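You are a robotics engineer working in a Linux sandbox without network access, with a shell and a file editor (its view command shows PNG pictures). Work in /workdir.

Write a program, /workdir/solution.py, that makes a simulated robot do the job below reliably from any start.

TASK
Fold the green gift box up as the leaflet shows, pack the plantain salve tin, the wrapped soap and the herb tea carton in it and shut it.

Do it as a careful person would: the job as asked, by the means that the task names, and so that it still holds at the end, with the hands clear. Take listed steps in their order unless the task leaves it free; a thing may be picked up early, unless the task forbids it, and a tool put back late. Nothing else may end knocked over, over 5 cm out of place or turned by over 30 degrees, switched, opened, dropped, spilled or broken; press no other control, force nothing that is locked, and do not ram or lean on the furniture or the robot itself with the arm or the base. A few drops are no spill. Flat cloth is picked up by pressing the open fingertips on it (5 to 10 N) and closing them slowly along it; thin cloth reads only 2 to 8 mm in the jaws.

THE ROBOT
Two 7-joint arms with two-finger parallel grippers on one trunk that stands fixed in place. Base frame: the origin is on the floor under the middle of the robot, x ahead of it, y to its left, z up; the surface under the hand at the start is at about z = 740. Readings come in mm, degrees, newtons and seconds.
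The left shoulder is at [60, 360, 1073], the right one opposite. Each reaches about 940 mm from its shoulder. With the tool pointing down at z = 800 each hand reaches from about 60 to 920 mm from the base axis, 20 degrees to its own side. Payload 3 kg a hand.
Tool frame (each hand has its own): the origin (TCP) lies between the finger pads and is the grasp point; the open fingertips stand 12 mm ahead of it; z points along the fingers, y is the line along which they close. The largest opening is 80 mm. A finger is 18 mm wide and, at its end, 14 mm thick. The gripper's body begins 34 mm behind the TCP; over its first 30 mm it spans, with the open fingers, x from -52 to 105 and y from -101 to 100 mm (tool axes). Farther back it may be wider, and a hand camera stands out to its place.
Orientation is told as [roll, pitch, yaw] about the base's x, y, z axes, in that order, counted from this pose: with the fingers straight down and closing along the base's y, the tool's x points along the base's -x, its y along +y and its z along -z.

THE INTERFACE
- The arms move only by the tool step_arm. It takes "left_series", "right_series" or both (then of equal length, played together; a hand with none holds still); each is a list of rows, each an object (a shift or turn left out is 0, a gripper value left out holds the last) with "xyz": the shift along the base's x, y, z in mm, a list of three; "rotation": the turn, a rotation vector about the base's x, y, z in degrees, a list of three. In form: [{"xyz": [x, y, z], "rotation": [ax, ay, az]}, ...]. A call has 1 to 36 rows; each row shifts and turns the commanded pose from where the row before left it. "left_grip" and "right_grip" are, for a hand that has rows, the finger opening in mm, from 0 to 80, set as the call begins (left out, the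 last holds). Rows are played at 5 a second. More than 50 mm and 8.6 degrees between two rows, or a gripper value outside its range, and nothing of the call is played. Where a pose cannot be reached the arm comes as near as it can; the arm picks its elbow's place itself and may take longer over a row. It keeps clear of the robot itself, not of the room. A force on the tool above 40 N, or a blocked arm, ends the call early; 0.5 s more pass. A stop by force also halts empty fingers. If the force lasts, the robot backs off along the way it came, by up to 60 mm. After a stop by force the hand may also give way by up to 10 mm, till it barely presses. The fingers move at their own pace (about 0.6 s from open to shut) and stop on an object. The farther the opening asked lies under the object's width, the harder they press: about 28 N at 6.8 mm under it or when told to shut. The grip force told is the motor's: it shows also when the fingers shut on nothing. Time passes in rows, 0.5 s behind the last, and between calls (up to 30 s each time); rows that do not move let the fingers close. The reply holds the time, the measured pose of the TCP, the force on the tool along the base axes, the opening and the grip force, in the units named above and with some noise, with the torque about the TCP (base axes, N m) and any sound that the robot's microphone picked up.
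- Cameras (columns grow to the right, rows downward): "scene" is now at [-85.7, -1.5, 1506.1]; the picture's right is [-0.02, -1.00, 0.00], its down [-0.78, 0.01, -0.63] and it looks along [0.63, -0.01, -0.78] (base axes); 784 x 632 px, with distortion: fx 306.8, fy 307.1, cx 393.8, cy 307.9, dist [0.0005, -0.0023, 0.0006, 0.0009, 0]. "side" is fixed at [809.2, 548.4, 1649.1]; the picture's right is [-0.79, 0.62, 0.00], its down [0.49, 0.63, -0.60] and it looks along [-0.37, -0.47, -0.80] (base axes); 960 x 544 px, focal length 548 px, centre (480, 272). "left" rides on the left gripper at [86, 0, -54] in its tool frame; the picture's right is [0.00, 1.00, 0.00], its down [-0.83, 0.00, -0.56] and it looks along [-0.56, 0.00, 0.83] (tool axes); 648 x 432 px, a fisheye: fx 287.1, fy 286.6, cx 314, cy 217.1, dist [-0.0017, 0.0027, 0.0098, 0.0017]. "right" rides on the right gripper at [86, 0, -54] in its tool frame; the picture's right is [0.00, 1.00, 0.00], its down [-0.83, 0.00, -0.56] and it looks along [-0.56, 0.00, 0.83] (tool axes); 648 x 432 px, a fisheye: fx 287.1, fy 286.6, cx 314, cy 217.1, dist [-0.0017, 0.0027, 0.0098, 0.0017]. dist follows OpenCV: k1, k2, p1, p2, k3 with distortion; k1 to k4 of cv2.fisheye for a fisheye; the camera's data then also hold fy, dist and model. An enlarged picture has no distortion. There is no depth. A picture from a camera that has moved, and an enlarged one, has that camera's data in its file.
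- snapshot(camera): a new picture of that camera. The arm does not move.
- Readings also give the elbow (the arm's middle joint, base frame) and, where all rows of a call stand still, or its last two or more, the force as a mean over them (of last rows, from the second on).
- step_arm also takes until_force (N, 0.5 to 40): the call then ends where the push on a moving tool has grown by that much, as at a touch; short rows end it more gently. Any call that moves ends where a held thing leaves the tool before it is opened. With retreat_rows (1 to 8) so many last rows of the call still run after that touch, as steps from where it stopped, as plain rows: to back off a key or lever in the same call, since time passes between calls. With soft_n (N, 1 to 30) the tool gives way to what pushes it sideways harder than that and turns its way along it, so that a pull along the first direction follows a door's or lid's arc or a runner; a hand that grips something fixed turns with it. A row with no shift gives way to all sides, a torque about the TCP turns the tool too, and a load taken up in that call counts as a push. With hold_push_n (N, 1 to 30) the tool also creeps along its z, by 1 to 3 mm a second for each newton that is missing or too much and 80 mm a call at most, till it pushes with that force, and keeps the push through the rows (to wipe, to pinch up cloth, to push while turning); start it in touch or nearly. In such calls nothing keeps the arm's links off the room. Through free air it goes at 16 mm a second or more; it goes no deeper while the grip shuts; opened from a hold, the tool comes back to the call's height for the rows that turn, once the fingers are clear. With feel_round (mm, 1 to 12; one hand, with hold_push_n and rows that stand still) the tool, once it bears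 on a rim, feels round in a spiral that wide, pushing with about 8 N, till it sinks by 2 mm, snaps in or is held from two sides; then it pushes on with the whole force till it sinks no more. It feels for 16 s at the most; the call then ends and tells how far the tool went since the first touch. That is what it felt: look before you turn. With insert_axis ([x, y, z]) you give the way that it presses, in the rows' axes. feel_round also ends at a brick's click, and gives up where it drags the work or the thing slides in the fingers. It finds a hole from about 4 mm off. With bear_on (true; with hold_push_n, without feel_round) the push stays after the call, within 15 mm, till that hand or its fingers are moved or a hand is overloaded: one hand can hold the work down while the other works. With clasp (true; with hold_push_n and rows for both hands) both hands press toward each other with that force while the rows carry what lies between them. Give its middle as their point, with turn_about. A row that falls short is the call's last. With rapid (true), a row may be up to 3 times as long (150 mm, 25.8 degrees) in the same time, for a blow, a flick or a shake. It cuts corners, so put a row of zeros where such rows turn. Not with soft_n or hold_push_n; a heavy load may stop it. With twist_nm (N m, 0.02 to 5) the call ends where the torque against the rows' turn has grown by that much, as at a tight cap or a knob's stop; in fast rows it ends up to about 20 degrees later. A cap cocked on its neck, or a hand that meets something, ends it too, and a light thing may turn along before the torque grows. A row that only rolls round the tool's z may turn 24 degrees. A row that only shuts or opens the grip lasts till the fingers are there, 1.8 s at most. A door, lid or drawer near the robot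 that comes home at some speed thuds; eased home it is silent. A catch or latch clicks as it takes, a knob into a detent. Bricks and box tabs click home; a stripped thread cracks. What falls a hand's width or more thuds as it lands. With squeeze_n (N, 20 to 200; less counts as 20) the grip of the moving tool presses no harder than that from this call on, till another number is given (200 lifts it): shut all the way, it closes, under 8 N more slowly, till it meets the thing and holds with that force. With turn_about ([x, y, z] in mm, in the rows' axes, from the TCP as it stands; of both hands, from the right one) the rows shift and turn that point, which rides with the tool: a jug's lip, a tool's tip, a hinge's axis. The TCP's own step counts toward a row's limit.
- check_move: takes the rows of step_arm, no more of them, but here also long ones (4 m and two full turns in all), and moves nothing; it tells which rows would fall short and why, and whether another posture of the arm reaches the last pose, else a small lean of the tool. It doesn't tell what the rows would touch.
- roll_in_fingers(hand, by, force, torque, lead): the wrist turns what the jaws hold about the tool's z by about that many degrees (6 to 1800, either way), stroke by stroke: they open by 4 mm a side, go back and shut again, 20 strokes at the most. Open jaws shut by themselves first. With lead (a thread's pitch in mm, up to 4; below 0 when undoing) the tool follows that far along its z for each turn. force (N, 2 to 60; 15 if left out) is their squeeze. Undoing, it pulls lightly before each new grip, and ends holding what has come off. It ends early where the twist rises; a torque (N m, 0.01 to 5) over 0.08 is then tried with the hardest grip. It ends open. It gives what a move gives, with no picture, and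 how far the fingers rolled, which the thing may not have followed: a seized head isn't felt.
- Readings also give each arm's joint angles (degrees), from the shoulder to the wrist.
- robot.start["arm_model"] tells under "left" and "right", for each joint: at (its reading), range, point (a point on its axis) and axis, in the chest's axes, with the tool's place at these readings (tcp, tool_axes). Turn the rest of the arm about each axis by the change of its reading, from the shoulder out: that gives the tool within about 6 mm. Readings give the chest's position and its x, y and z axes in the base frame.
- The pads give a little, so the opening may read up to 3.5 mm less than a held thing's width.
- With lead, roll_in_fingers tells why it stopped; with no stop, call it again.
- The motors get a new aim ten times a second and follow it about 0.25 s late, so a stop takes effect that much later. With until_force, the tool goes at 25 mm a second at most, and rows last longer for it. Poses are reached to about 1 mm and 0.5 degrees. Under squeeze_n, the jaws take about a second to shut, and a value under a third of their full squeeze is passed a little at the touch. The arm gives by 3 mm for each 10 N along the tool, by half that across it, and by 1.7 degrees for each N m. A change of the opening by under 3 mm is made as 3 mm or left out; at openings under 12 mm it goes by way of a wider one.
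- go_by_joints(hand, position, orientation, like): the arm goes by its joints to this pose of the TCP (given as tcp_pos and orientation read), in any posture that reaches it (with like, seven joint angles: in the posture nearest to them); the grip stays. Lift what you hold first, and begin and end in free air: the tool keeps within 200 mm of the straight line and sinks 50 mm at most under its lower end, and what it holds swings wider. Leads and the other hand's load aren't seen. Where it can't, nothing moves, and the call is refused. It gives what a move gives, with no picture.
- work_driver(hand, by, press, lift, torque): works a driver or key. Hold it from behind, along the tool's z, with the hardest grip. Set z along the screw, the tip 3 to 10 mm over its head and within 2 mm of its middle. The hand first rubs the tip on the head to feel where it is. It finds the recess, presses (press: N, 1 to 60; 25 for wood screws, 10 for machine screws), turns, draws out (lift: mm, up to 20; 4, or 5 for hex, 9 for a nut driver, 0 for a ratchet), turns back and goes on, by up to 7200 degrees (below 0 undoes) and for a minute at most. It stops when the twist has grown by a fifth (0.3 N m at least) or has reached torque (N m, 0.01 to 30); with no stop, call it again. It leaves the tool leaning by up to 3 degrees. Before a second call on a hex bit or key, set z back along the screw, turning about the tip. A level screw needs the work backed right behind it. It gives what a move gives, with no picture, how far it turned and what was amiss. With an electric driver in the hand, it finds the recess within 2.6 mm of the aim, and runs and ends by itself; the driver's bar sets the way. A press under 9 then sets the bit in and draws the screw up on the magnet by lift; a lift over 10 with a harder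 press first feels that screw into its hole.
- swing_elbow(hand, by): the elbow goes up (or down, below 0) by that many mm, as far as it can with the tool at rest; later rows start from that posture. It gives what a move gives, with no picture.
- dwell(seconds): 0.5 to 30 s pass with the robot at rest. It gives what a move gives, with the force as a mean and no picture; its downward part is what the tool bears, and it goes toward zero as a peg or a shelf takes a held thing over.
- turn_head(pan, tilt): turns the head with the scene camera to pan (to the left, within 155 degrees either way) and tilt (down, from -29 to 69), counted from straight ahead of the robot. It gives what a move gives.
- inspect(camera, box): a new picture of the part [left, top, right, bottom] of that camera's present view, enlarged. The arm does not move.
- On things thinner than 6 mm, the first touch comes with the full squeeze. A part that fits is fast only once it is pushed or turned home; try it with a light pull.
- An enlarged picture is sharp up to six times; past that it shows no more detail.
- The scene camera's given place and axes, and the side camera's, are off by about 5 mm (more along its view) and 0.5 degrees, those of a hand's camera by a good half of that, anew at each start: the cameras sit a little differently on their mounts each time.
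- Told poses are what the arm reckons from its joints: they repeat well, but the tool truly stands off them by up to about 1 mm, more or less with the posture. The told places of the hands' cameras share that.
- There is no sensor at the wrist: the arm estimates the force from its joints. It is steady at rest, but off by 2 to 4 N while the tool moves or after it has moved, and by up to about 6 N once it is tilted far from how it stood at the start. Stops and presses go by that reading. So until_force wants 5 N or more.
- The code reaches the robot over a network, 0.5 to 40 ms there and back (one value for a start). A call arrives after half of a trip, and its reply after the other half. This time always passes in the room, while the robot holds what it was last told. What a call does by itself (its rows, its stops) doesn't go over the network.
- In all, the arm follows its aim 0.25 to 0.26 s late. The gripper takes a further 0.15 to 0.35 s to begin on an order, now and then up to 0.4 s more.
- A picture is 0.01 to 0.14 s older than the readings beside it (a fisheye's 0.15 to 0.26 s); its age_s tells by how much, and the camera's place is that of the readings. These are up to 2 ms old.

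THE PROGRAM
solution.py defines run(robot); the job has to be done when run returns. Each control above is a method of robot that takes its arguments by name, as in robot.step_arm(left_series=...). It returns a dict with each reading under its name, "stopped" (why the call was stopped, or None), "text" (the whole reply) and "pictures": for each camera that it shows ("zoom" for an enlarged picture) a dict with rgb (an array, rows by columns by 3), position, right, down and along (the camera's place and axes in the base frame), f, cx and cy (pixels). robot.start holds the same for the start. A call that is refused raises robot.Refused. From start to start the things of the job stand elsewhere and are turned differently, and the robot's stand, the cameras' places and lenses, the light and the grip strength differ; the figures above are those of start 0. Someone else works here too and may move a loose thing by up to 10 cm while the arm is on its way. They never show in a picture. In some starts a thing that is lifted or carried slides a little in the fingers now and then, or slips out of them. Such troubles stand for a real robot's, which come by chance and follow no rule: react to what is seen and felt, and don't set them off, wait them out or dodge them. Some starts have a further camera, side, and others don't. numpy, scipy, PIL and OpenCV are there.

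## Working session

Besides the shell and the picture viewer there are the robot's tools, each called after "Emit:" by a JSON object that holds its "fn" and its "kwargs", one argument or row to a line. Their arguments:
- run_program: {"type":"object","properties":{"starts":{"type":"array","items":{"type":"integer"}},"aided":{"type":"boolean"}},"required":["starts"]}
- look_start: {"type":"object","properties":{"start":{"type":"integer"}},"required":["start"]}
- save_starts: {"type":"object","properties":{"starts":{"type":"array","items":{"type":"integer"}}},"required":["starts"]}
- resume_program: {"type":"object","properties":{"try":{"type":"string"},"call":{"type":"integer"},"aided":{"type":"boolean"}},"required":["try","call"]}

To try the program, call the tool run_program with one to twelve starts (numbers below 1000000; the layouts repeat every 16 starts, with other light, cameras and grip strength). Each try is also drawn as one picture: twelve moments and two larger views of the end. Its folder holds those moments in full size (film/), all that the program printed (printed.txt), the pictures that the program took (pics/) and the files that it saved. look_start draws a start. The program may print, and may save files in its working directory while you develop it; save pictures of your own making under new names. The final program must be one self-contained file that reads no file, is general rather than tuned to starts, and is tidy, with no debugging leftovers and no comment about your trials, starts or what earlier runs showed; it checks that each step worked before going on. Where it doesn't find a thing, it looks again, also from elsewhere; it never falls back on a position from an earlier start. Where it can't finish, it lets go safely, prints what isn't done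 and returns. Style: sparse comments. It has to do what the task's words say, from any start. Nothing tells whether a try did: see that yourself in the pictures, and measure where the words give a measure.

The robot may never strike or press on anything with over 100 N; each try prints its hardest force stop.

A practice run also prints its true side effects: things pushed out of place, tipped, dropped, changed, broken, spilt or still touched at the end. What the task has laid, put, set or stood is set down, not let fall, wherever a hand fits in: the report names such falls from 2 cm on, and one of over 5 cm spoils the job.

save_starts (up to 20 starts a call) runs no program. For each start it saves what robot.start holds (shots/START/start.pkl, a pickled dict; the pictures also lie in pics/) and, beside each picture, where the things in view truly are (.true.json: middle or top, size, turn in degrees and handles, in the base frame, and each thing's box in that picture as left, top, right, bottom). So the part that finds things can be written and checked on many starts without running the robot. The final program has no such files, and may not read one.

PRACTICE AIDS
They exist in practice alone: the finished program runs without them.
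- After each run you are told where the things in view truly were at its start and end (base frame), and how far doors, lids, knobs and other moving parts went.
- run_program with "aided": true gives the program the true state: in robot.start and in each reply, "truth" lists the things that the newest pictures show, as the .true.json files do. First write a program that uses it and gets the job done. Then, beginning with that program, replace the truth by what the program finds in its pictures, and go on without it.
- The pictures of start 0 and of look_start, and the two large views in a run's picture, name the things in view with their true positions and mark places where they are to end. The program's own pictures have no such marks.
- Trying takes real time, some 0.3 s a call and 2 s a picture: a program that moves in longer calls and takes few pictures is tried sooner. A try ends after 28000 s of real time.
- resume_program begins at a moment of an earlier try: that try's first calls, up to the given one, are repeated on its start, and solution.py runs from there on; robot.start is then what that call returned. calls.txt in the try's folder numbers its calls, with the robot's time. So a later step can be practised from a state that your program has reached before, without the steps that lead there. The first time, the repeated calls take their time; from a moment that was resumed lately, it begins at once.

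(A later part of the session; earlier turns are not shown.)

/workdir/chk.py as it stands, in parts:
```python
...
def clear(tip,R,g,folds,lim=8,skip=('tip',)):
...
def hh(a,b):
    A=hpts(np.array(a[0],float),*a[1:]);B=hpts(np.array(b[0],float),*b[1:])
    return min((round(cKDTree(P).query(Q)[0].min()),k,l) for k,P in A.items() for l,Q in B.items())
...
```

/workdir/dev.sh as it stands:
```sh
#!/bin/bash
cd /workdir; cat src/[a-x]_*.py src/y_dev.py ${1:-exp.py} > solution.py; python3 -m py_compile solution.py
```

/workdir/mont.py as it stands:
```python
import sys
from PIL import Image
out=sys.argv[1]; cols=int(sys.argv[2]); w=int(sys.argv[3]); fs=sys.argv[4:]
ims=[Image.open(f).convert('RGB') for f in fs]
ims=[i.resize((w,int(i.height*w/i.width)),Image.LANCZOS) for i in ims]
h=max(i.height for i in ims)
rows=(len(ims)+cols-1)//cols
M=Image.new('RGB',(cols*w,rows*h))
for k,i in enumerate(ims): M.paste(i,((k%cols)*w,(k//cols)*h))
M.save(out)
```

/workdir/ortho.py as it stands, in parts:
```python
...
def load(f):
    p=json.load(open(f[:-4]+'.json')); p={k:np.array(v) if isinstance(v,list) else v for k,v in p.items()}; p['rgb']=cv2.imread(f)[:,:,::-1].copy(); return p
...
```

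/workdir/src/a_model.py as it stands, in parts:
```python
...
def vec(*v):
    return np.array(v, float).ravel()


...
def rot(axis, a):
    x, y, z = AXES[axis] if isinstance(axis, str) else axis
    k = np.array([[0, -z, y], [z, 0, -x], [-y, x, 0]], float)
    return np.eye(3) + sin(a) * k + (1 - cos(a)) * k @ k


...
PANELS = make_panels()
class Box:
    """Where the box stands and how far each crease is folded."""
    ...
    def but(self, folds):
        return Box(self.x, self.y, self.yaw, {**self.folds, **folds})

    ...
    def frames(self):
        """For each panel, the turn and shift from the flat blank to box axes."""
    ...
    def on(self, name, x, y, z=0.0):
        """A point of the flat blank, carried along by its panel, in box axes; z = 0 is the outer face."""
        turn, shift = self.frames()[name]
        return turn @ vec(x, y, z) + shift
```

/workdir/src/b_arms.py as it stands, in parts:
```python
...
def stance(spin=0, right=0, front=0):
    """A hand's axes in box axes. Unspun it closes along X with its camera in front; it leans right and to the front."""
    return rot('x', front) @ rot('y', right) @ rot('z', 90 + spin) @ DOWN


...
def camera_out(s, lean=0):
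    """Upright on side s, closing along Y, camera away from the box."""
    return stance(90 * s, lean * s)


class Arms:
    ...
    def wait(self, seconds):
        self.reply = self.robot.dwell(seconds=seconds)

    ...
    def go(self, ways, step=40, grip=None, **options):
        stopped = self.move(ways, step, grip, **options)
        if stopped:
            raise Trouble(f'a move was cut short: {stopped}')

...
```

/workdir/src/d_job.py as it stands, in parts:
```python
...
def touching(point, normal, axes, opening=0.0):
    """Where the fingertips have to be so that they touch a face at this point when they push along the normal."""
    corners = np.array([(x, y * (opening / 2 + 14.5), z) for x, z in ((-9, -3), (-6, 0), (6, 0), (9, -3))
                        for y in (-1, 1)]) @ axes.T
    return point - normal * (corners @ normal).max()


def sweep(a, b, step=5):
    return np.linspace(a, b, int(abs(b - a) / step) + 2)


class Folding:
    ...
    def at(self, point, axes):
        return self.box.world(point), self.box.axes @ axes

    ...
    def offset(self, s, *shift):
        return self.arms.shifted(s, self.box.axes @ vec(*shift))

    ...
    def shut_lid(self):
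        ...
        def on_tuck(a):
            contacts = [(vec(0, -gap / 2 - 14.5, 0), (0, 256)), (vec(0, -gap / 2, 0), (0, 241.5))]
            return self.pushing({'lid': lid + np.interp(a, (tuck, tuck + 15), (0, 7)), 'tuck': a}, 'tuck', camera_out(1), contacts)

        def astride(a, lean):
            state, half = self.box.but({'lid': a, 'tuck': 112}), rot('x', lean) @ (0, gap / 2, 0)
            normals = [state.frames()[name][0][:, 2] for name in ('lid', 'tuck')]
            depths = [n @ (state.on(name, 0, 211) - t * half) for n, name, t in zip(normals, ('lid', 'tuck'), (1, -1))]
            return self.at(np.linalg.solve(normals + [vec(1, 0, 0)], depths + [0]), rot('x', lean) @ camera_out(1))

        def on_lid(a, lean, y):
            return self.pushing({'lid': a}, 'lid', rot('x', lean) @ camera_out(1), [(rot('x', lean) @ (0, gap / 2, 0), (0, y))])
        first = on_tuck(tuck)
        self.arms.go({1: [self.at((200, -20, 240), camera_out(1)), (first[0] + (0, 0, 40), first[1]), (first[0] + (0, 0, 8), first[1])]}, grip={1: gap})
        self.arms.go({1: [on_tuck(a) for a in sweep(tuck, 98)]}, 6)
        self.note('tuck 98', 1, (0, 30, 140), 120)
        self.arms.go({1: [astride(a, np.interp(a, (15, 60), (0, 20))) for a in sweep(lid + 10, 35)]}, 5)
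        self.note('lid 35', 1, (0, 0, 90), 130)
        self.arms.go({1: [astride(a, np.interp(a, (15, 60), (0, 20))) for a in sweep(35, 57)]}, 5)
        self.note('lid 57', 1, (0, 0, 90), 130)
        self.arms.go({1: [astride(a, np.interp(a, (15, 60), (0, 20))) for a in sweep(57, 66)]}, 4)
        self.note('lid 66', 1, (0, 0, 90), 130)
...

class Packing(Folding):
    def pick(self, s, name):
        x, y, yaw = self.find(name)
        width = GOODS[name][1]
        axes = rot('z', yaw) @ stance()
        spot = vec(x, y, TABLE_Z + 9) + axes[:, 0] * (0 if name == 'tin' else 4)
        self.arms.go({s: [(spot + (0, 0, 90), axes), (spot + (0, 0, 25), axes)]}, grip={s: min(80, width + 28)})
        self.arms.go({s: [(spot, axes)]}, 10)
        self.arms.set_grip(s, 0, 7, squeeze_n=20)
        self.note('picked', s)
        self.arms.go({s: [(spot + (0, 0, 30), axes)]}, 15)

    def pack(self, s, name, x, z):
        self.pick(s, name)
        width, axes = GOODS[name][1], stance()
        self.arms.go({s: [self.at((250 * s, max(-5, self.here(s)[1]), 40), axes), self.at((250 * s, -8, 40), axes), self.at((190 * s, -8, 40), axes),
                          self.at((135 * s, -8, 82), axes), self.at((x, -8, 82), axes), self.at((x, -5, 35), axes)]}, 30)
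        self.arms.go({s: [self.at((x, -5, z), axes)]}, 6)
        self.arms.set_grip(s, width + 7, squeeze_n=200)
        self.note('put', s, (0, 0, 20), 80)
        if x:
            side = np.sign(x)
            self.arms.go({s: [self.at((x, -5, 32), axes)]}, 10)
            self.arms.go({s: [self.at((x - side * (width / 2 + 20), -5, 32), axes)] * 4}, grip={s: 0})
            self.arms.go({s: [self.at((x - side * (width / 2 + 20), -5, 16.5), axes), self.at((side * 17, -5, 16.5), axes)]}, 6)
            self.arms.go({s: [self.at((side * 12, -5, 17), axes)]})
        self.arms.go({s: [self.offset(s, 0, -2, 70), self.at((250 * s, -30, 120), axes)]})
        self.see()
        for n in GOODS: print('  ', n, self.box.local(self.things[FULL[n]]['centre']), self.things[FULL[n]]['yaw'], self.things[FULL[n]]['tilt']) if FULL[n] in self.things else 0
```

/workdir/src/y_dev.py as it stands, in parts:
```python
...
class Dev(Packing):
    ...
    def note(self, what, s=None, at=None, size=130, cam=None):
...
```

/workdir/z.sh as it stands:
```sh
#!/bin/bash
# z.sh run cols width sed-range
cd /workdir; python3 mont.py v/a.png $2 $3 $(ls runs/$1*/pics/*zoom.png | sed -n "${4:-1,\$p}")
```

```bash
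cd /workdir && cat > t1.py <<'E'
from chk import *
exec(open('src/b_arms.py').read()); exec(open('src/d_job.py').read())
B=Box(0,0,0).but({n: 90 for n in PANELS if n not in ('floor', 'lid', 'tuck')})
gap=40
def astride(a, lean):
    state, half = B.but({'lid': a, 'tuck': 112}), rot('x', lean) @ (0, gap / 2, 0)
    normals = [state.frames()[name][0][:, 2] for name in ('lid', 'tuck')]
    depths = [n @ (state.on(name, 0, 211) - t * half) for n, name, t in zip(normals, ('lid', 'tuck'), (1, -1))]
    return np.linalg.solve(normals + [vec(1, 0, 0)], depths + [0]), rot('x', lean) @ camera_out(1)
for l,b in ((28,28),(35,28),(40,30),(28,35)):
  behind=rot('y', -l) @ stance(-180, 0, -b)
  for x in (0,-15):
    stop = touching(vec(x, 55, 40), vec(0, -1, 0), behind)
    print(l,b,x,stop,clear(stop,behind,0,B.folds),[hh((*astride(a,np.interp(a,(15,60),(0,20))),gap),(stop,behind,0)) for a in (0,10,20,35,60)])
E
python3 t1.py
```

```text
28 28 0 [ 0.  61.5 40. ] black/lid:0 [(8, 'tip-1', 'hub'), (12, 'body', 'body'), (7, 'body', 'body'), (8, 'body', 'link'), (23, 'body', 'black')]
28 28 -15 [-15.   61.5  40. ] black/lid:0 black/wing-1:2 [(12, 'body', 'body'), (5, 'body', 'body'), (2, 'body', 'body'), (10, 'body', 'body'), (27, 'body', 'hub')]
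35 28 0 [ 0.  61.5 40. ] black/lid:0 black/wing-1:7 [(7, 'body', 'body'), (1, 'body', 'body'), (1, 'body', 'body'), (8, 'body', 'body'), (28, 'body', 'hub')]
35 28 -15 [-15.   61.5  40. ] black/lid:0 black/wing-1:0 [(6, 'body', 'body'), (0, 'body', 'body'), (1, 'body', 'body'), (6, 'body', 'body'), (25, 'body', 'body')]
40 30 0 [ 0.  61.3 40. ] body/table:-1 black/lid:0 black/wing-1:5 [(6, 'body', 'body'), (1, 'body', 'body'), (1, 'body', 'body'), (7, 'body', 'body'), (28, 'body', 'body')]
40 30 -15 [-15.   61.3  40. ] body/table:-1 black/lid:0 black/wing-1:0 [(6, 'body', 'body'), (1, 'body', 'body'), (1, 'body', 'body'), (7, 'body', 'body'), (23, 'body', 'body')]
28 35 0 [ 0.  60.7 40. ] black/lid:0 [(16, 'body', 'link'), (12, 'body', 'link'), (10, 'body', 'link'), (16, 'body', 'link'), (28, 'body', 'black')]
28 35 -15 [-15.   60.7  40. ] black/lid:0 [(17, 'body', 'body'), (10, 'body', 'body'), (7, 'body', 'body'), (22, 'body', 'body'), (37, 'body', 'black')]
```

```bash
cd /workdir && python3 - <<'E'
s=open('src/d_job.py').read()
a=s.index("        first = on_tuck(tuck)\n"); b=s.index("class Packing")
new='''        first, behind = on_tuck(tuck), rot('y', -28) @ stance(-180, 0, -28)
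        stop = touching(vec(0, 54.5, 42), vec(0, -1, 0), behind)
        self.arms.go({1: [self.at((200, -20, 240), camera_out(1)), (first[0] + (0, 0, 40), first[1]), (first[0] + (0, 0, 8), first[1])],
                      -1: [self.at((-280, 90, 120), behind)]}, grip={1: gap, -1: 0})
        self.arms.go({1: [on_tuck(a) for a in sweep(tuck, 98)]}, 6)
        self.arms.go({1: [astride(a) for a in sweep(lid + 10, 42)]}, 5)
        self.arms.go({-1: [self.at(stop + (-130, 40, 5), behind), self.at(stop + (-40, 20, 0), behind), self.at(stop + (0, 10, 0), behind)]})
        self.arms.go({-1: [self.at(stop, behind)]}, 4)
        self.note('stop', -1)
        self.note('lid 42', 1, (0, 0, 90), 130)
        self.arms.go({1: [astride(a) for a in sweep(42, 59)]}, 5)
        self.note('lid 59', 1, (0, 0, 90), 130)
        self.arms.go({1: [astride(a) for a in sweep(59, 68)]}, 4)
        self.note('lid 68', 1, (0, 0, 90), 130)
        self.arms.go({1: [on_lid(72, 6, 173), on_lid(77, 0, 176), on_lid(88, 0, 180)]}, 4)
        self.note('lid 88', 1, (0, 0, 60), 130)
        self.arms.go({1: [on_lid(94, 0, 180)]}, 3)
        self.arms.wait(8)
        self.note('pressed', 1, (0, 0, 60), 130)
        self.arms.go({1: [self.offset(1, 0, 0, 70)], -1: [self.at(stop + (-40, 20, 0), behind)]}, 15)
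        self.arms.go({-1: [self.at(stop + (-130, 40, 5), behind), self.at((-280, 90, 120), behind)]})
        self.note('free', 1, (0, 0, 60), 130)


'''
s=s[:a]+new+s[b:]
s=s.replace('''        def astride(a, lean):
''','''        def astride(a):
            lean = np.interp(a, (15, 60), (0, 20))
''')
open('src/d_job.py','w').write(s)
E
./dev.sh; python3 dry.py
```

```text
time 61.50000000000001
```

Emit:
{"fn": "resume_program", "kwargs": {
  "try": "045_start15",
  "call": 390,
  "aided": true
}}

```text
start 15: the program ran to its end; ended at 738 s after 31 calls; force stops 0; side effects: none; picture: runs/048_start15/film.png
truly, at the start (base frame, mm): green gift box middle [611.0, -10.0, 741.0], turned -89.0 degrees; plantain salve tin middle [721.0, 208.0, 749.0], turned -94.0 degrees; green gift box inside top [615.0, -10.0, 743.0], turned -89.0 degrees; wrapped soap middle [591.0, 286.0, 749.0], turned 25.0 degrees; herb tea carton middle [736.0, -393.0, 749.0], turned -177.0 degrees; green gift box right front ear middle [534.0, -125.0, 741.0], turned to -0.0 degrees (shut 90.0, open 0.0); green gift box right wall top middle [614.0, -164.0, 741.0], turned to 0.0 degrees (shut 90.0, open 0.0); green gift box right outer wall middle [613.0, -132.0, 741.0], turned to -0.0 degrees (shut 90.0, open 0.0); green gift box right inner wall middle [615.0, -195.0, 741.0], turned to 0.0 degrees (shut 90.0, open 0.0); green gift box front wall middle [530.0, -12.0, 741.0], turned to -0.0 degrees (shut 90.0, open 0.0); green gift box left inner wall middle [607.0, 175.0, 741.0], turned to 0.0 degrees (shut 90.0, open 0.0); green gift box left front ear middle [529.0, 101.0, 741.0], turned to -0.0 degrees (shut 90.0, open 0.0); green gift box right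 back ear middle [693.0, -122.0, 741.0], turned to 0.0 degrees (shut 90.0, open 0.0); green gift box left wall top middle [608.0, 143.0, 741.0], turned to 0.0 degrees (shut 90.0, open 0.0); green gift box left outer wall middle [608.0, 112.0, 741.0], turned to -0.0 degrees (shut 90.0, open 0.0); green gift box back wall middle [692.0, -9.0, 741.0], turned to -0.0 degrees (shut 90.0, open 0.0)
truly, at the end (base frame, mm): green gift box middle [580.0, -1.0, 741.0], turned -91.0 degrees; plantain salve tin middle [576.0, -2.0, 752.0], turned -95.0 degrees; green gift box inside top [584.0, -1.0, 743.0], turned -91.0 degrees; wrapped soap middle [581.0, 51.0, 752.0], turned -1.0 degrees; herb tea carton middle [579.0, -55.0, 752.0], turned 180.0 degrees; green gift box right wall top middle [579.0, -91.0, 799.0], turned to 90.1 degrees (shut 90.0, open 0.0); green gift box left wall top middle [582.0, 89.0, 799.0], turned to 89.7 degrees (shut 90.0, open 0.0); green gift box right outer wall middle [579.0, -95.0, 770.0], turned to 89.5 degrees (shut 90.0, open 0.0); green gift box left outer wall middle [582.0, 92.0, 770.0], turned to 89.5 degrees (shut 90.0, open 0.0); green gift box right inner wall middle [579.0, -88.0, 771.0], turned to 89.2 degrees (shut 90.0, open 0.0); green gift box right lid wing middle [580.0, -84.0, 775.0], turned to 88.9 degrees (shut 90.0, open 0.0); green gift box left inner wall middle [582.0, 85.0, 771.0], turned to 89.6 degrees (shut 90.0, open 0.0); green gift box left lid wing middle [582.0, 81.0, 775.0], turned to 88.9 degrees (shut 90.0, open 0.0); green gift box right back ear middle [608.0, -92.0, 768.0], turned to 89.5 degrees (shut 90.0, open 0.0)
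truly, parts that move: green gift box right front ear turns from 90 (shut) to 0 (open) degrees: -0 at the start, -0 to 89.4 on the way, 89.4 at the end; green gift box right wall top turns from 90 (shut) to 0 (open) degrees: 0 at the start, 0 to 90.1 on the way, 90.1 at the end; green gift box right outer wall turns from 90 (shut) to 0 (open) degrees: -0 at the start, -0 to 89.5 on the way, 89.5 at the end; green gift box right inner wall turns from 90 (shut) to 0 (open) degrees: 0 at the start, 0 to 89.2 on the way, 89.2 at the end; green gift box front wall turns from 90 (shut) to 0 (open) degrees: -0 at the start, -0 to 90.2 on the way, 89.2 at the end; green gift box left inner wall turns from 90 (shut) to 0 (open) degrees: 0 at the start, 0 to 89.6 on the way, 89.6 at the end; green gift box left front ear turns from 90 (shut) to 0 (open) degrees: -0 at the start, -0 to 89.4 on the way, 89.4 at the end; green gift box right back ear turns from 90 (shut) to 0 (open) degrees: 0 at the start, 0 to 89.5 on the way, 89.5 at the end
  see Box(585.8,-1.3,-90.5) front~90 back~90 tuck=43 feL=89 beL=89 wingL=88 outerL=90 topL=90 innerL=90 feR~90 beR=89 wingR=89 outerR=90 topR=90 innerR=89 res 1.0
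[698] stop: l p[ 0.3 61.  42.9] e[ 0.3 -0.   0.9] F[-0.2  0.1  0.9] g0.0 q[  20   59    4   70   32   73 -181]
[698] lid 42: r p[  1.  -13.1 109.8] e[ 1.  -1.2  2. ] F[0.5 1.1 1.4] g40.3 tuck=111 back=91 lid=39 wingR=89 wingL=88 beL=90 front=90 beR=90 innerL=90 topL=90 topR=90 box[-0.3  0.2  1. ] yaw-0.5 tilt0
[700] lid 59: r p[  0.7 -23.1  91.2] e[ 0.7 -1.7  3.6] F[ 1.6 -0.2  3.6] g40.7 lid=54 box[-0.3  0.2  1. ] yaw-0.5 tilt0
[702] lid 68: r p[  0.9 -25.2  80.7] e[ 0.9 -1.4  3.3] F[-0.8 -1.3  4.3] g40.7 lid=63 box[-0.3  0.2  1. ] yaw-0.5 tilt0
[705] lid 88: r p[ -0.5 -37.4  64.8] e[-0.5  0.1  1.7] F[0.1 1.5 3. ] g40.0 lid=84 tuck=95 feL=89 feR=89 box[-0.3 -5.8  1. ] yaw-0.5 tilt0
[715] pressed: r p[ -0.7 -37.4  57.1] e[-0.7  0.2  1.3] F[1.2 0.1 4.7] g39.6 lid=91 tuck=88 box[-0.3 -5.8  1. ] yaw-0.5 tilt0
[719] free: r p[ -0.6 -37.3 125.9] e[-0.6  0.3  0.1] F[-0.5 -0.3 -0.7] g39.6  box[-0.3 -5.8  1. ] yaw-0.5 tilt0
  see Box(580.5,-1.3,-90.9) front~89 back~92 lid~91 tuck~43 feL=89 beL=90 wingL=89 outerL=90 topL=90 innerL=90 feR=89 beR=90 wingR=89 outerR=90 topR=90 innerR=89 res 0.6
```

```bash
cd /workdir && ls runs/048_start15/pics/*zoom.png | wc -l; ./z.sh 048 3 520 '5,10p'
```

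```text
10
```

View /workdir/v/a.png

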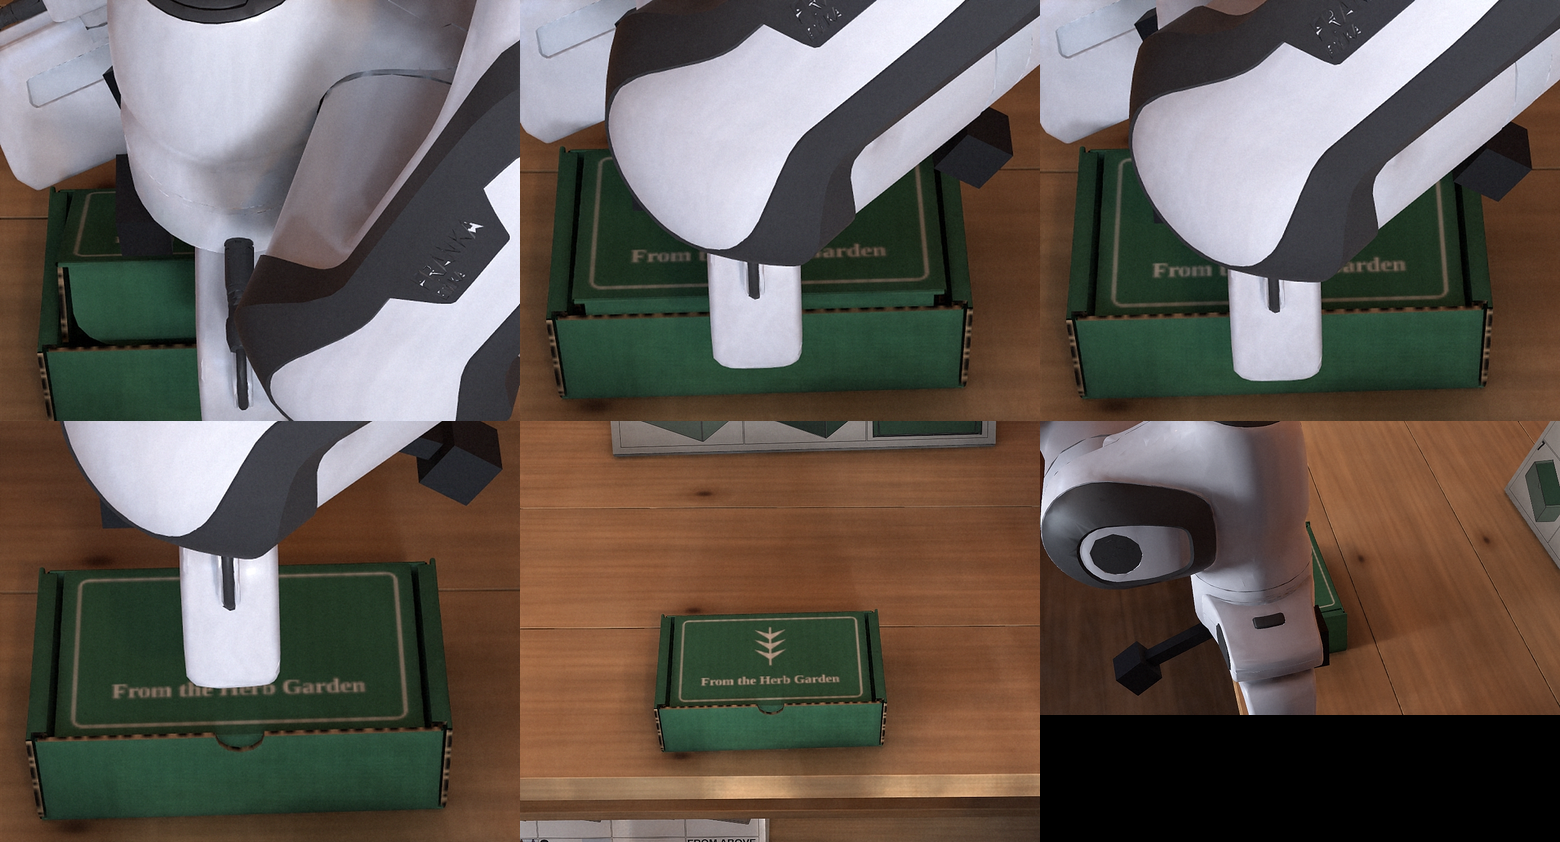

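```bash
cd /workdir
cp -r src keep/src_048; python3 - <<'E'
import cv2,numpy as np
ims=[cv2.imread(f'shots/{i}/pics/000_scene.png')[90:430,130:660] for i in range(16)]
for i,m in enumerate(ims): cv2.putText(m,str(i),(5,25),0,.9,(0,255,255),2)
cv2.imwrite('v/a.png',np.vstack([np.hstack(ims[r*4:r*4+4]) for r in range(4)]))
E
cat shots/3/pics/000_scene.true.json | python3 -c "
import json,sys
d=json.load(sys.stdin)
d=d if isinstance(d,list) else d.get('things',d)
for x in d: 
    if 'now' not in x: print(x)
"; cat ortho.py
```

```text
{'name': 'green gift box', 'centre': [644.0, 37.0, 741.0], 'size': [186.0, 105.0, 3.0], 'yaw': 161.0, 'tilt': 0, 'foot_top_z': [740.0, 743.0], 'box': [327, 280, 388, 338]}
{'name': 'plantain salve tin', 'centre': [717.0, 247.0, 749.0], 'size': [53.0, 53.0, 18.0], 'yaw': -151.0, 'tilt': 0, 'foot_top_z': [740.0, 758.0], 'box': [270, 281, 291, 298]}
{'name': 'green gift box inside', 'top': [643.0, 34.0, 743.0], 'size': [142.0, 78.0], 'yaw': 161.0}
{'name': 'wrapped soap', 'centre': [510.0, 221.0, 749.0], 'size': [70.0, 44.0, 18.0], 'yaw': 127.0, 'tilt': 0, 'foot_top_z': [740.0, 758.0], 'box': [264, 335, 299, 365]}
{'name': 'herb tea carton', 'centre': [749.0, -297.0, 749.0], 'size': [76.0, 42.0, 19.0], 'yaw': 168.0, 'tilt': 0, 'foot_top_z': [740.0, 759.0], 'box': [468, 261, 484, 285]}
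import cv2,json,glob,numpy as np
from lib import *
def load(f):
    p=json.load(open(f[:-4]+'.json')); p={k:np.array(v) if isinstance(v,list) else v for k,v in p.items()}; p['rgb']=cv2.imread(f)[:,:,::-1].copy(); return p
if __name__=='__main__':
    F=Frame(611,-10,-88.8); S=5
    xs=np.arange(-10,225,1/S); ys=np.arange(270,-120,-1/S)
    X,Y=np.meshgrid(xs,ys); P=np.stack([X,Y,X*0+3],-1)@F.R.T+F.o
    out=np.zeros(X.shape+(3,),np.uint8)
    for f in sorted(glob.glob('keep/00*_zoom.png')):
        p=load(f); d=P-p['position']; z=d@p['along']; u=(p['cx']+p['f']*(d@p['right'])/z).astype('f4'); v=(p['cy']+p['f']*(d@p['down'])/z).astype('f4')
        H,W=p['rgb'].shape[:2]; ok=(u>2)&(v>2)&(u<W-3)&(v<H-3); print(f,p['f'],W,H)
        out[ok]=cv2.remap(p['rgb'],u,v,cv2.INTER_CUBIC)[ok]
    out=np.clip(out*1.5,0,255).astype('u1')
    for x in range(0,230,10):
        cv2.line(out,((x+10)*S,0),((x+10)*S,5000),(255,255,255) if x%50==0 else (120,120,160),1); cv2.putText(out,str(x),((x+10)*S+2,12),0,.4,(255,255,255))
    for y in range(-110,270,10):
        cv2.line(out,(0,(270-y)*S),(5000,(270-y)*S),(255,255,255) if y%50==0 else (120,120,160),1); cv2.putText(out,str(y),(2,(270-y)*S-2),0,.4,(255,255,255))
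    cv2.imwrite('v/o.png',out[:,:,::-1])
```

View /workdir/v/a.png

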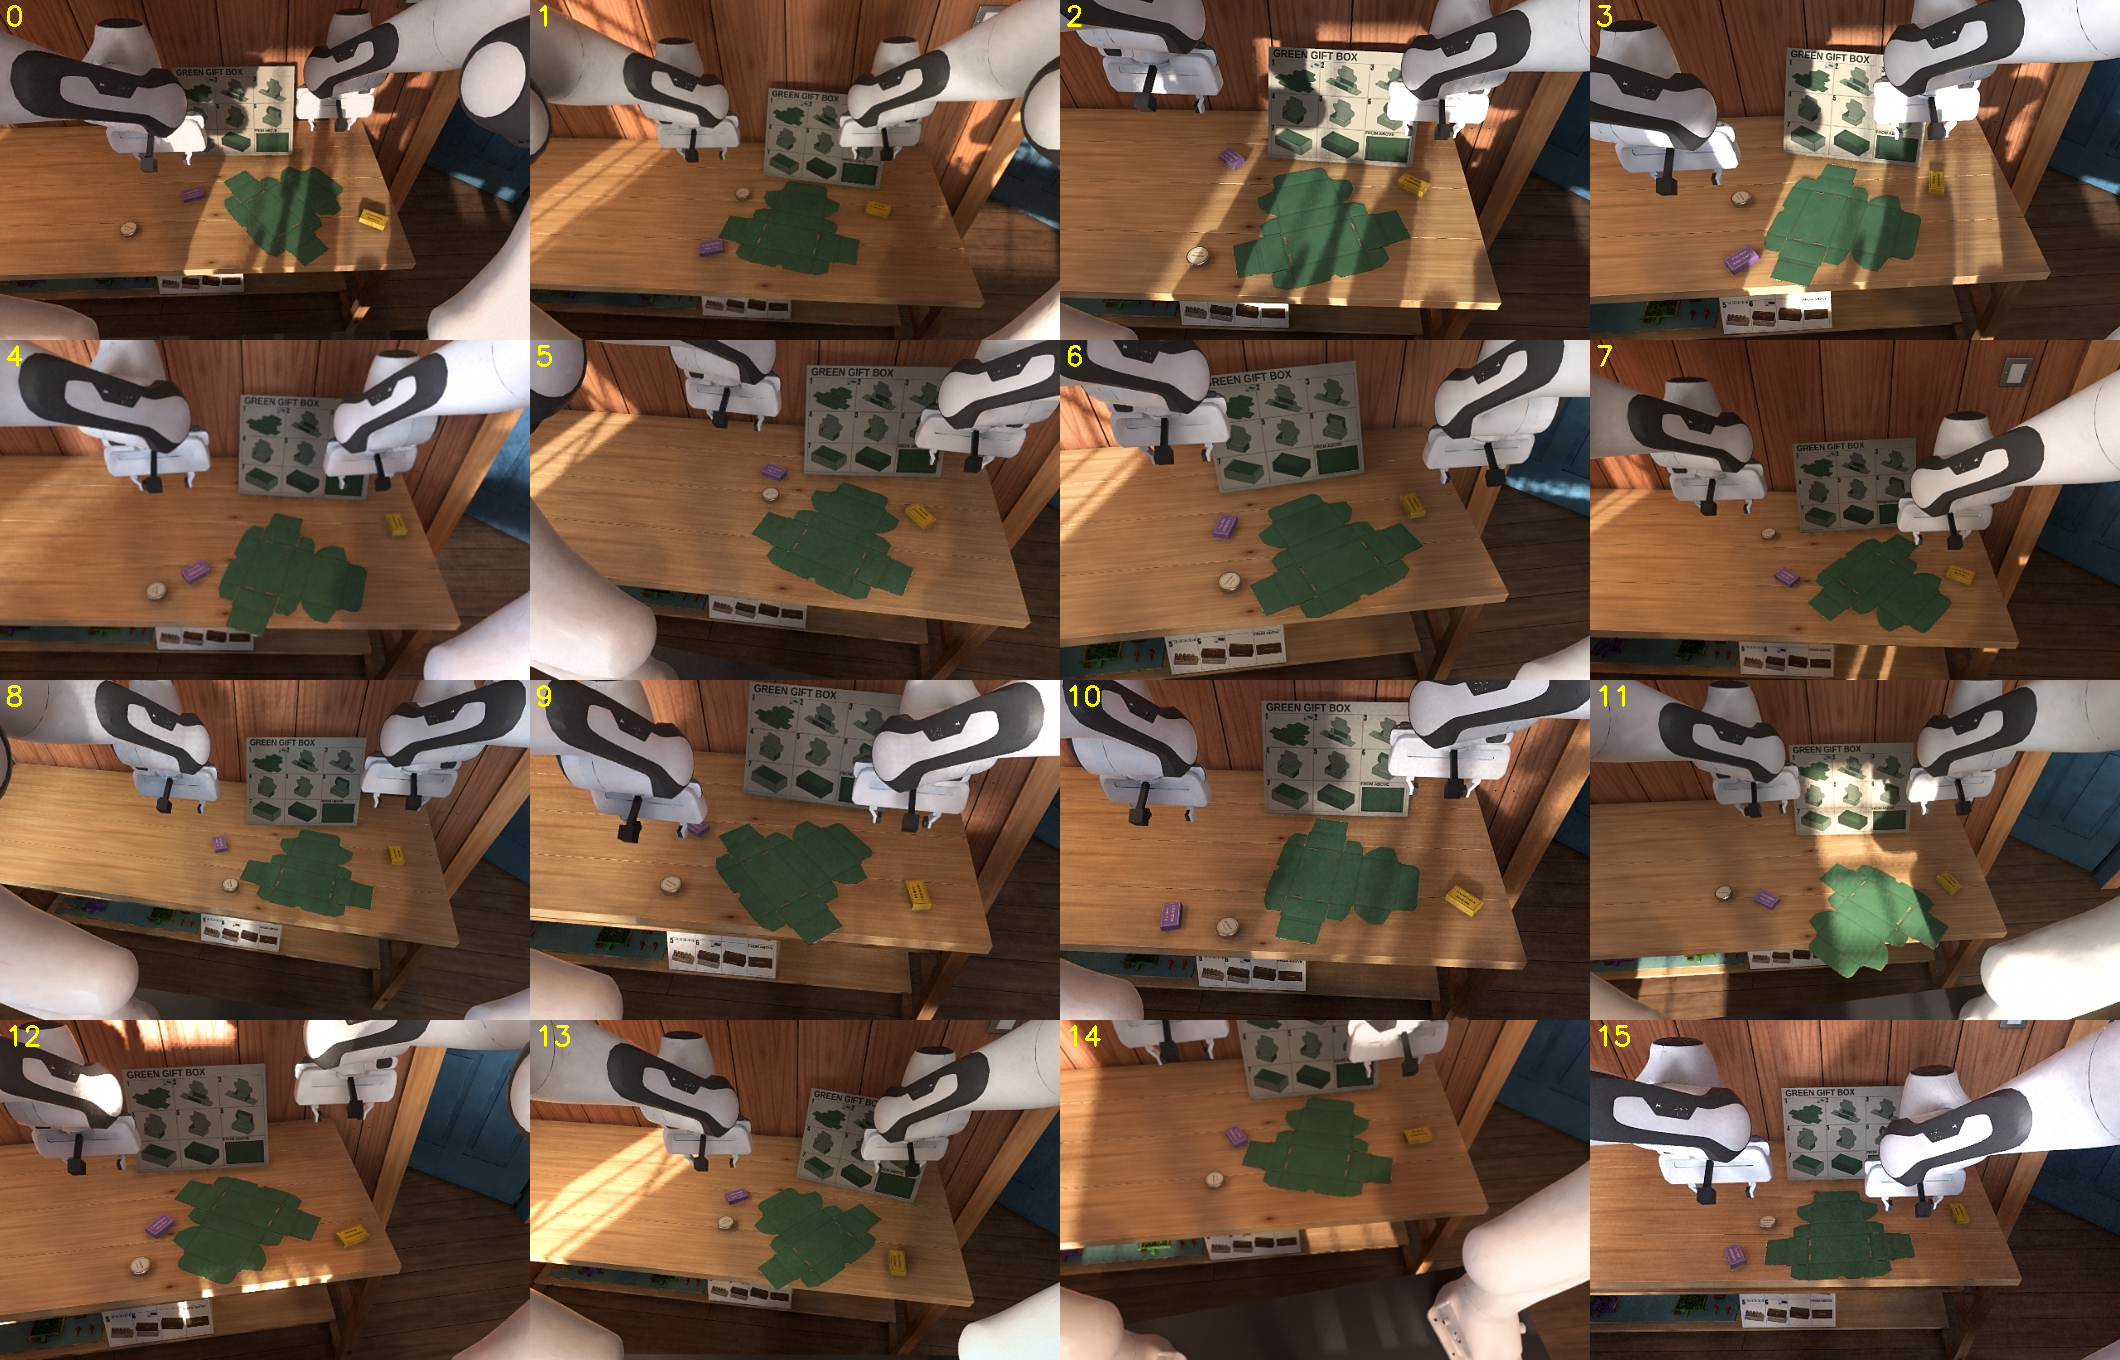

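```bash
cd /workdir && python3 - <<'E'
import cv2,numpy as np,json,pickle
rows=[]
for nm in ('plantain salve tin','wrapped soap','herb tea carton'):
    ims=[]
    for i in range(16):
        best=None
        for cam in ('left','right','scene','side'):
            try: d=json.load(open(f'shots/{i}/pics/000_{cam}.true.json'))
            except: continue
            d=d if isinstance(d,list) else d.get('things',d)
            for x in d:
                if x['name']==nm and (best is None or x['box'][2]-x['box'][0]>best[0]): best=(x['box'][2]-x['box'][0],cam,x['box'])
        if not best: ims.append(np.zeros((120,120,3),'u1')); continue
        im=cv2.imread(f'shots/{i}/pics/000_{best[1]}.png'); b=best[2]; c=((b[0]+b[2])/2,(b[1]+b[3])/2); w=int(max(b[2]-b[0],b[3]-b[1])*1.5)
        ims.append(cv2.resize(cv2.getRectSubPix(im,(w,w),c),(120,120),interpolation=cv2.INTER_CUBIC))
    rows+= [np.hstack(ims[:8]),np.hstack(ims[8:])]
cv2.imwrite('v/a.png',np.vstack(rows))
for i in range(16):
    s=pickle.load(open(f'shots/{i}/start.pkl','rb')); p=s['pictures']['scene']
    d=json.load(open(f'shots/{i}/pics/000_scene.true.json')); d=d if isinstance(d,list) else d.get('things',d); T={x['name']:x for x in d}
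    print(i,np.round(p['position']),round(p['f']),s['head pan, tilt'],np.round(s['left_tcp_pos']),np.round(s['right_tcp_pos']),[(*[int(v) for v in T[n]['centre'][:2]],int(T[n]['yaw'])) for n in ('green gift box','plantain salve tin','wrapped soap','herb tea carton') if n in T])
print({k:v for k,v in p.items() if k!='rgb'}); print({k:v for k,v in s['pictures']['left'].items() if k!='rgb'})
E
cat keep/00*_zoom.json | head -c 900
```

```text
{"position": [625.0, -9.2, 1008.8], "right": [0.001, 1.0, -0.0018], "down": [0.9115, -0.0001, 0.4113], "along": [0.4113, -0.0021, -0.9115], "f": 297.2, "cx": 323.8, "cy": 425.0, "age_s": 0.241}{"position": [625.0, -9.2, 1008.8], "right": [0.001, 1.0, -0.0018], "down": [0.9115, -0.0001, 0.4113], "along": [0.4114, -0.0021, -0.9115], "f": 590.6, "cx": 647.8, "cy": 588.7, "age_s": 0.218}{"position": [625.0, -9.2, 1008.8], "right": [0.001, 1.0, -0.0019], "down": [0.9115, -0.0001, 0.4114], "along": [0.4114, -0.0022, -0.9115], "f": 582.1, "cx": -0.2, "cy": 586.3, "age_s": 0.215}{"position": [625.0, -9.2, 1008.8], "right": [0.001, 1.0, -0.0019], "down": [0.9115, -0.0001, 0.4114], "along": [0.4114, -0.0022, -0.9115], "f": 549.2, "cx": 320.8, "cy": 681.7, "age_s": 0.235}{"position": [625.0, -9.2, 1008.8], "right": [0.001, 1.0, -0.0019], "down": [0.9115, -0.0001, 0.4114], "along": [0.4114, -0.0022,Traceback (most recent call last):
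  File "<stdin>", line 12, in <module>
KeyError: 'box'
```

View /workdir/v/a.png

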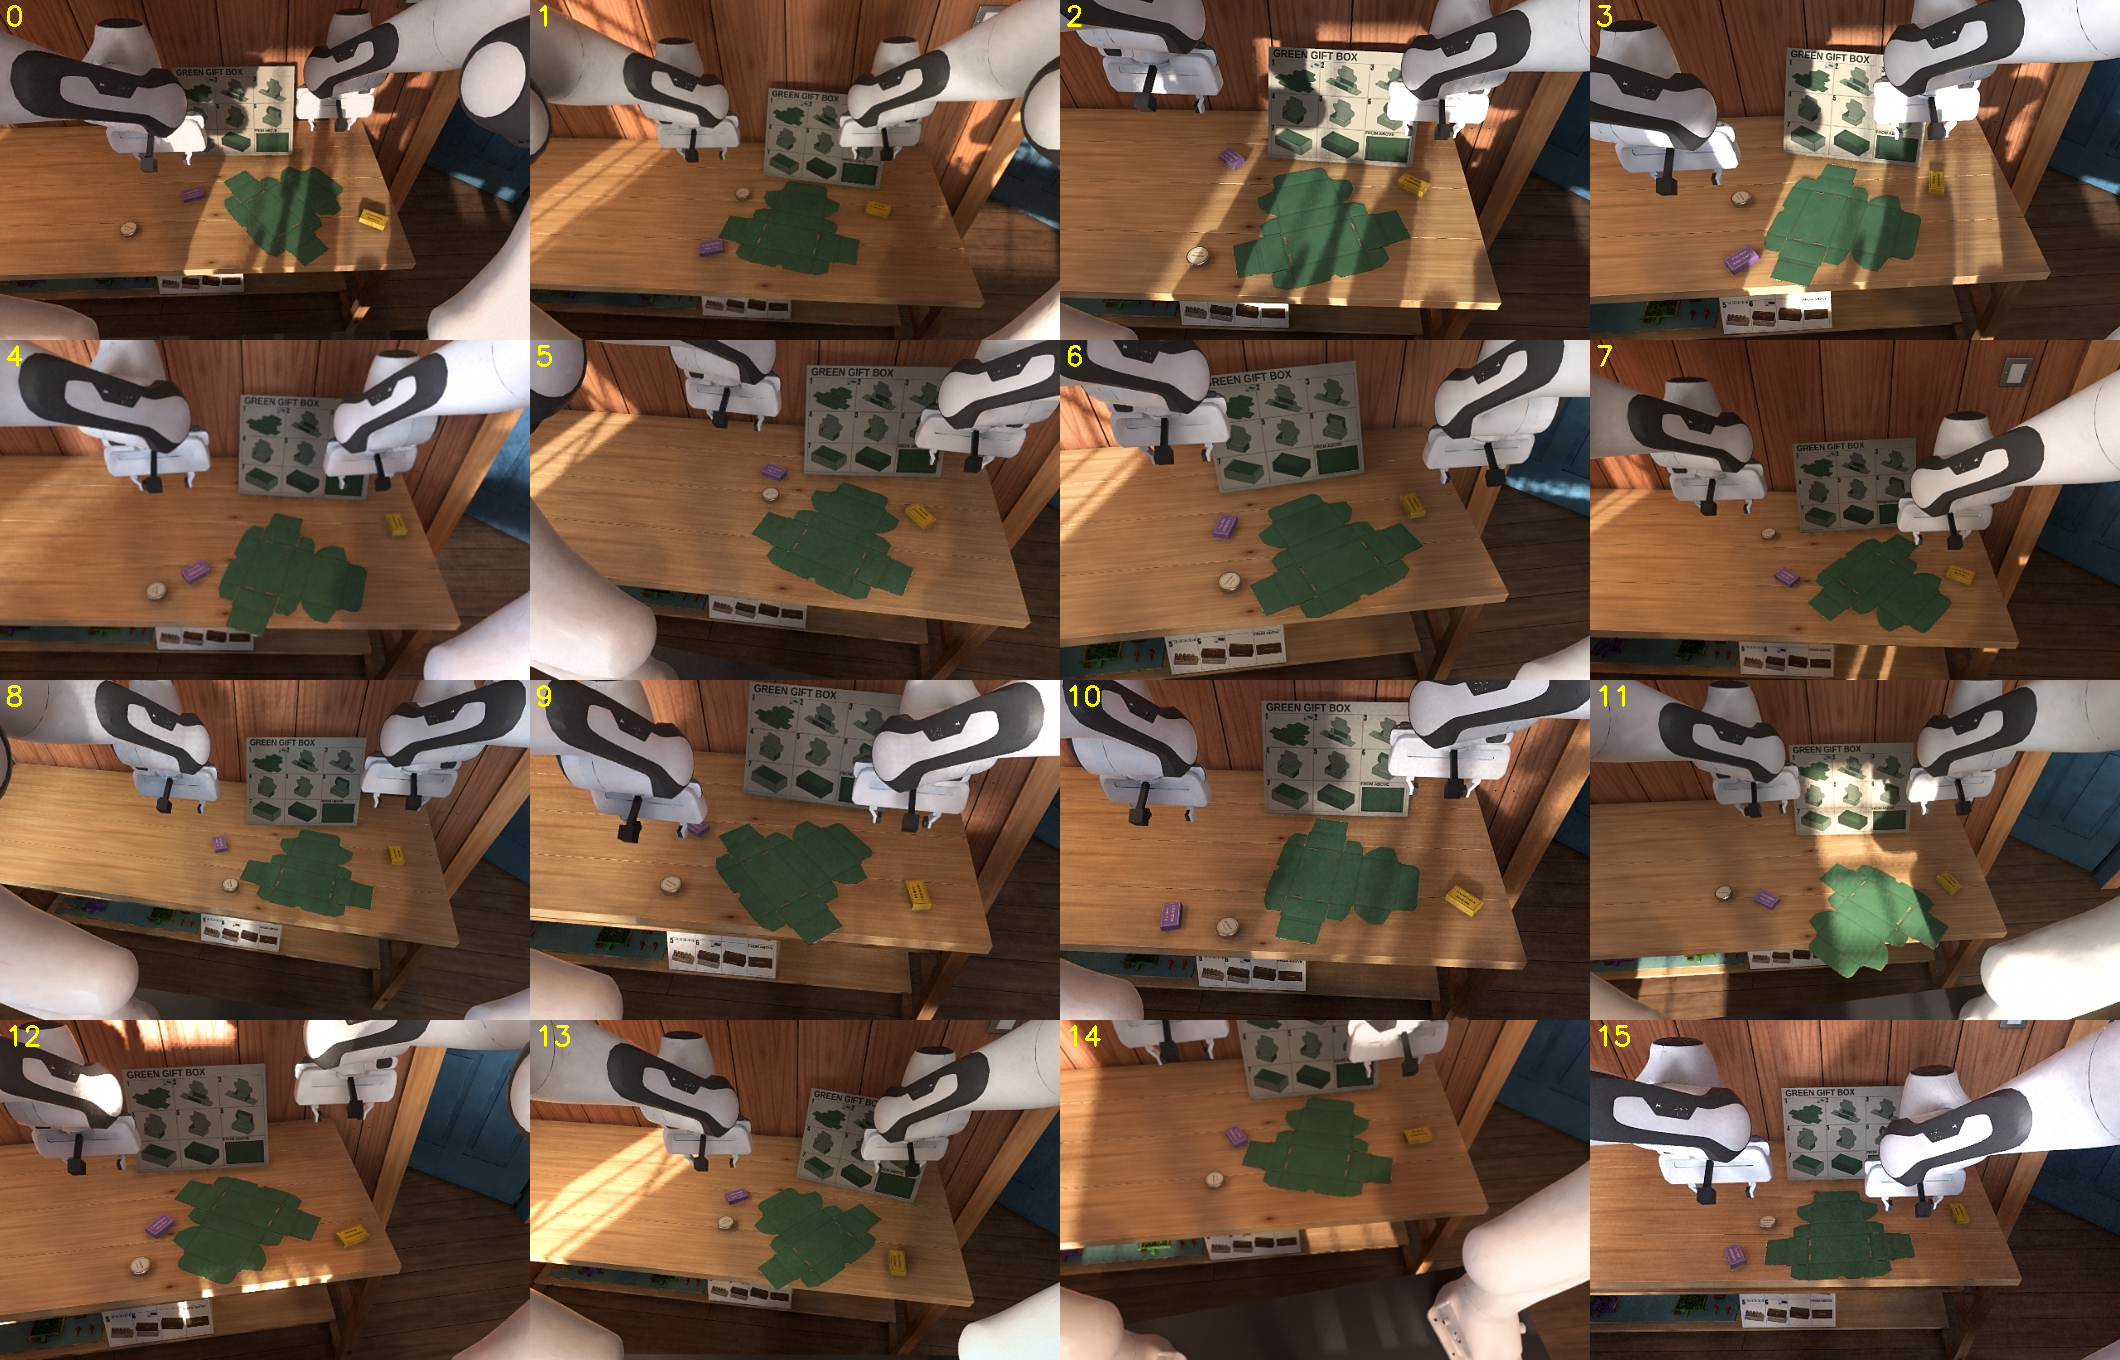

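```bash
cd /workdir && rm v/a.png; python3 - <<'E'
import cv2,numpy as np,json,pickle
rows=[]
for nm in ('plantain salve tin','wrapped soap','herb tea carton'):
    ims=[]
    for i in range(16):
        best=None
        for cam in ('left','right','scene','side'):
            try: d=json.load(open(f'shots/{i}/pics/000_{cam}.true.json'))
            except: continue
            d=d if isinstance(d,list) else d.get('things',d)
            for x in d:
                if x['name']==nm and 'box' in x and (best is None or x['box'][2]-x['box'][0]>best[0]): best=(x['box'][2]-x['box'][0],cam,x['box'])
        if not best: ims.append(np.zeros((120,120,3),'u1')); continue
        im=cv2.imread(f'shots/{i}/pics/000_{best[1]}.png'); b=best[2]; c=((b[0]+b[2])/2,(b[1]+b[3])/2); w=int(max(b[2]-b[0],b[3]-b[1])*1.5)
        ims.append(cv2.resize(cv2.getRectSubPix(im,(w,w),c),(120,120),interpolation=cv2.INTER_CUBIC))
    rows+= [np.hstack(ims[:8]),np.hstack(ims[8:])]
cv2.imwrite('v/a.png',np.vstack(rows))
for i in range(16):
    s=pickle.load(open(f'shots/{i}/start.pkl','rb')); p=s['pictures']['scene']
    d=json.load(open(f'shots/{i}/pics/000_scene.true.json')); d=d if isinstance(d,list) else d.get('things',d); T={x['name']:x for x in d}
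    print(i,np.round(p['position']),round(p['f']),s['head pan, tilt'],[(*[int(v) for v in T[n]['centre'][:2]],int(T[n]['yaw'])) for n in ('green gift box','plantain salve tin','wrapped soap','herb tea carton') if n in T])
print({k:v for k,v in p.items() if k!='rgb'}); print({k:v for k,v in s['pictures']['left'].items() if k!='rgb'})
E
```

```text
0 [ -86.   -2. 1506.] 307 [-1.1, 51.0] [(545, -32, -144), (485, 407, -113), (626, 228, -72), (502, -347, -119)]
1 [ -82.   -2. 1512.] 320 [-1.1, 47.1] [(547, 6, -105), (741, 162, -49), (513, 235, -78), (658, -290, 67)]
2 [ -85.    6. 1508.] 395 [4.3, 49.6] [(501, 62, -70), (428, 348, 88), (782, 353, -129), (710, -170, 58)]
3 [ -83.   -6. 1510.] 399 [-3.9, 48.0] [(644, 37, 161), (717, 247, -151), (510, 221, 127), (749, -297, 168)]
4 [ -85.   -8. 1508.] 350 [-5.6, 49.7] [(523, -91, 156), (463, 211, -179), (519, 110, 121), (640, -494, -4)]
5 [ -91.   14. 1502.] 365 [11.2, 54.4] [(497, 36, -107), (661, 233, 105), (765, 247, -108), (661, -198, 42)]
6 [ -84.   -9. 1509.] 418 [-6.5, 48.9] [(555, -118, -67), (521, 139, -34), (707, 159, 163), (736, -338, 9)]
7 [ -79.   -4. 1517.] 345 [-2.5, 43.1] [(684, -72, 135), (877, 261, -72), (666, 176, -130), (653, -355, -120)]
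8 [ -87.   11. 1505.] 305 [8.1, 52.0] [(576, -23, -99), (526, 216, -160), (716, 296, -158), (737, -326, 3)]
9 [ -86.   13. 1507.] 420 [9.4, 50.4] [(599, 170, -137), (524, 409, -115), (744, 420, 59), (588, -175, -167)]
10 [ -86.    6. 1507.] 404 [4.4, 50.6] [(617, 93, 173), (423, 277, -139), (447, 419, -166), (547, -271, -131)]
11 [ -88.  -10. 1503.] 306 [-7.5, 52.9] [(458, -167, 46), (545, 318, 81), (504, 183, -126), (500, -400, 24)]
12 [ -84.   -6. 1510.] 383 [-4.5, 48.4] [(707, -9, 63), (510, 262, -156), (648, 229, -41), (570, -288, 111)]
13 [ -86.    0. 1506.] 311 [0.1, 51.2] [(505, -92, -52), (573, 215, 123), (699, 197, -63), (424, -301, 173)]
14 [ -99.  -11. 1492.] 337 [-9.3, 61.7] [(547, -97, -109), (524, 192, 2), (680, 127, 22), (584, -406, 92)]
15 [ -82.   -4. 1512.] 357 [-2.9, 46.5] [(611, -10, -89), (721, 208, -94), (591, 286, 25), (736, -393, -177)]
{'position': array([ -81.5,   -4.2, 1512.4]), 'right': array([-0.0511, -0.9987,  0.    ]), 'down': array([-0.7238,  0.0371, -0.689 ]), 'along': array([ 0.6881, -0.0352, -0.7248]), 'f': 356.7, 'cx': 393.8, 'cy': 307.9, 'fy': 356.9, 'dist': array([ 0.0005, -0.0023,  0.0006,  0.0009,  0.    ]), 'model': 'radial', 'age_s': 0.074}
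{'position': array([ 413.1,  216. , 1107.9]), 'right': array([0.0031, 1.    , 0.0031]), 'down': array([ 0.8267, -0.0042,  0.5626]), 'along': array([ 5.626e-01,  7.000e-04, -8.267e-01]), 'f': 287.1, 'cx': 314.0, 'cy': 217.1, 'fy': 286.6, 'dist': array([-0.0017,  0.0027,  0.0098,  0.0017]), 'model': 'fisheye', 'age_s': 0.211}
```

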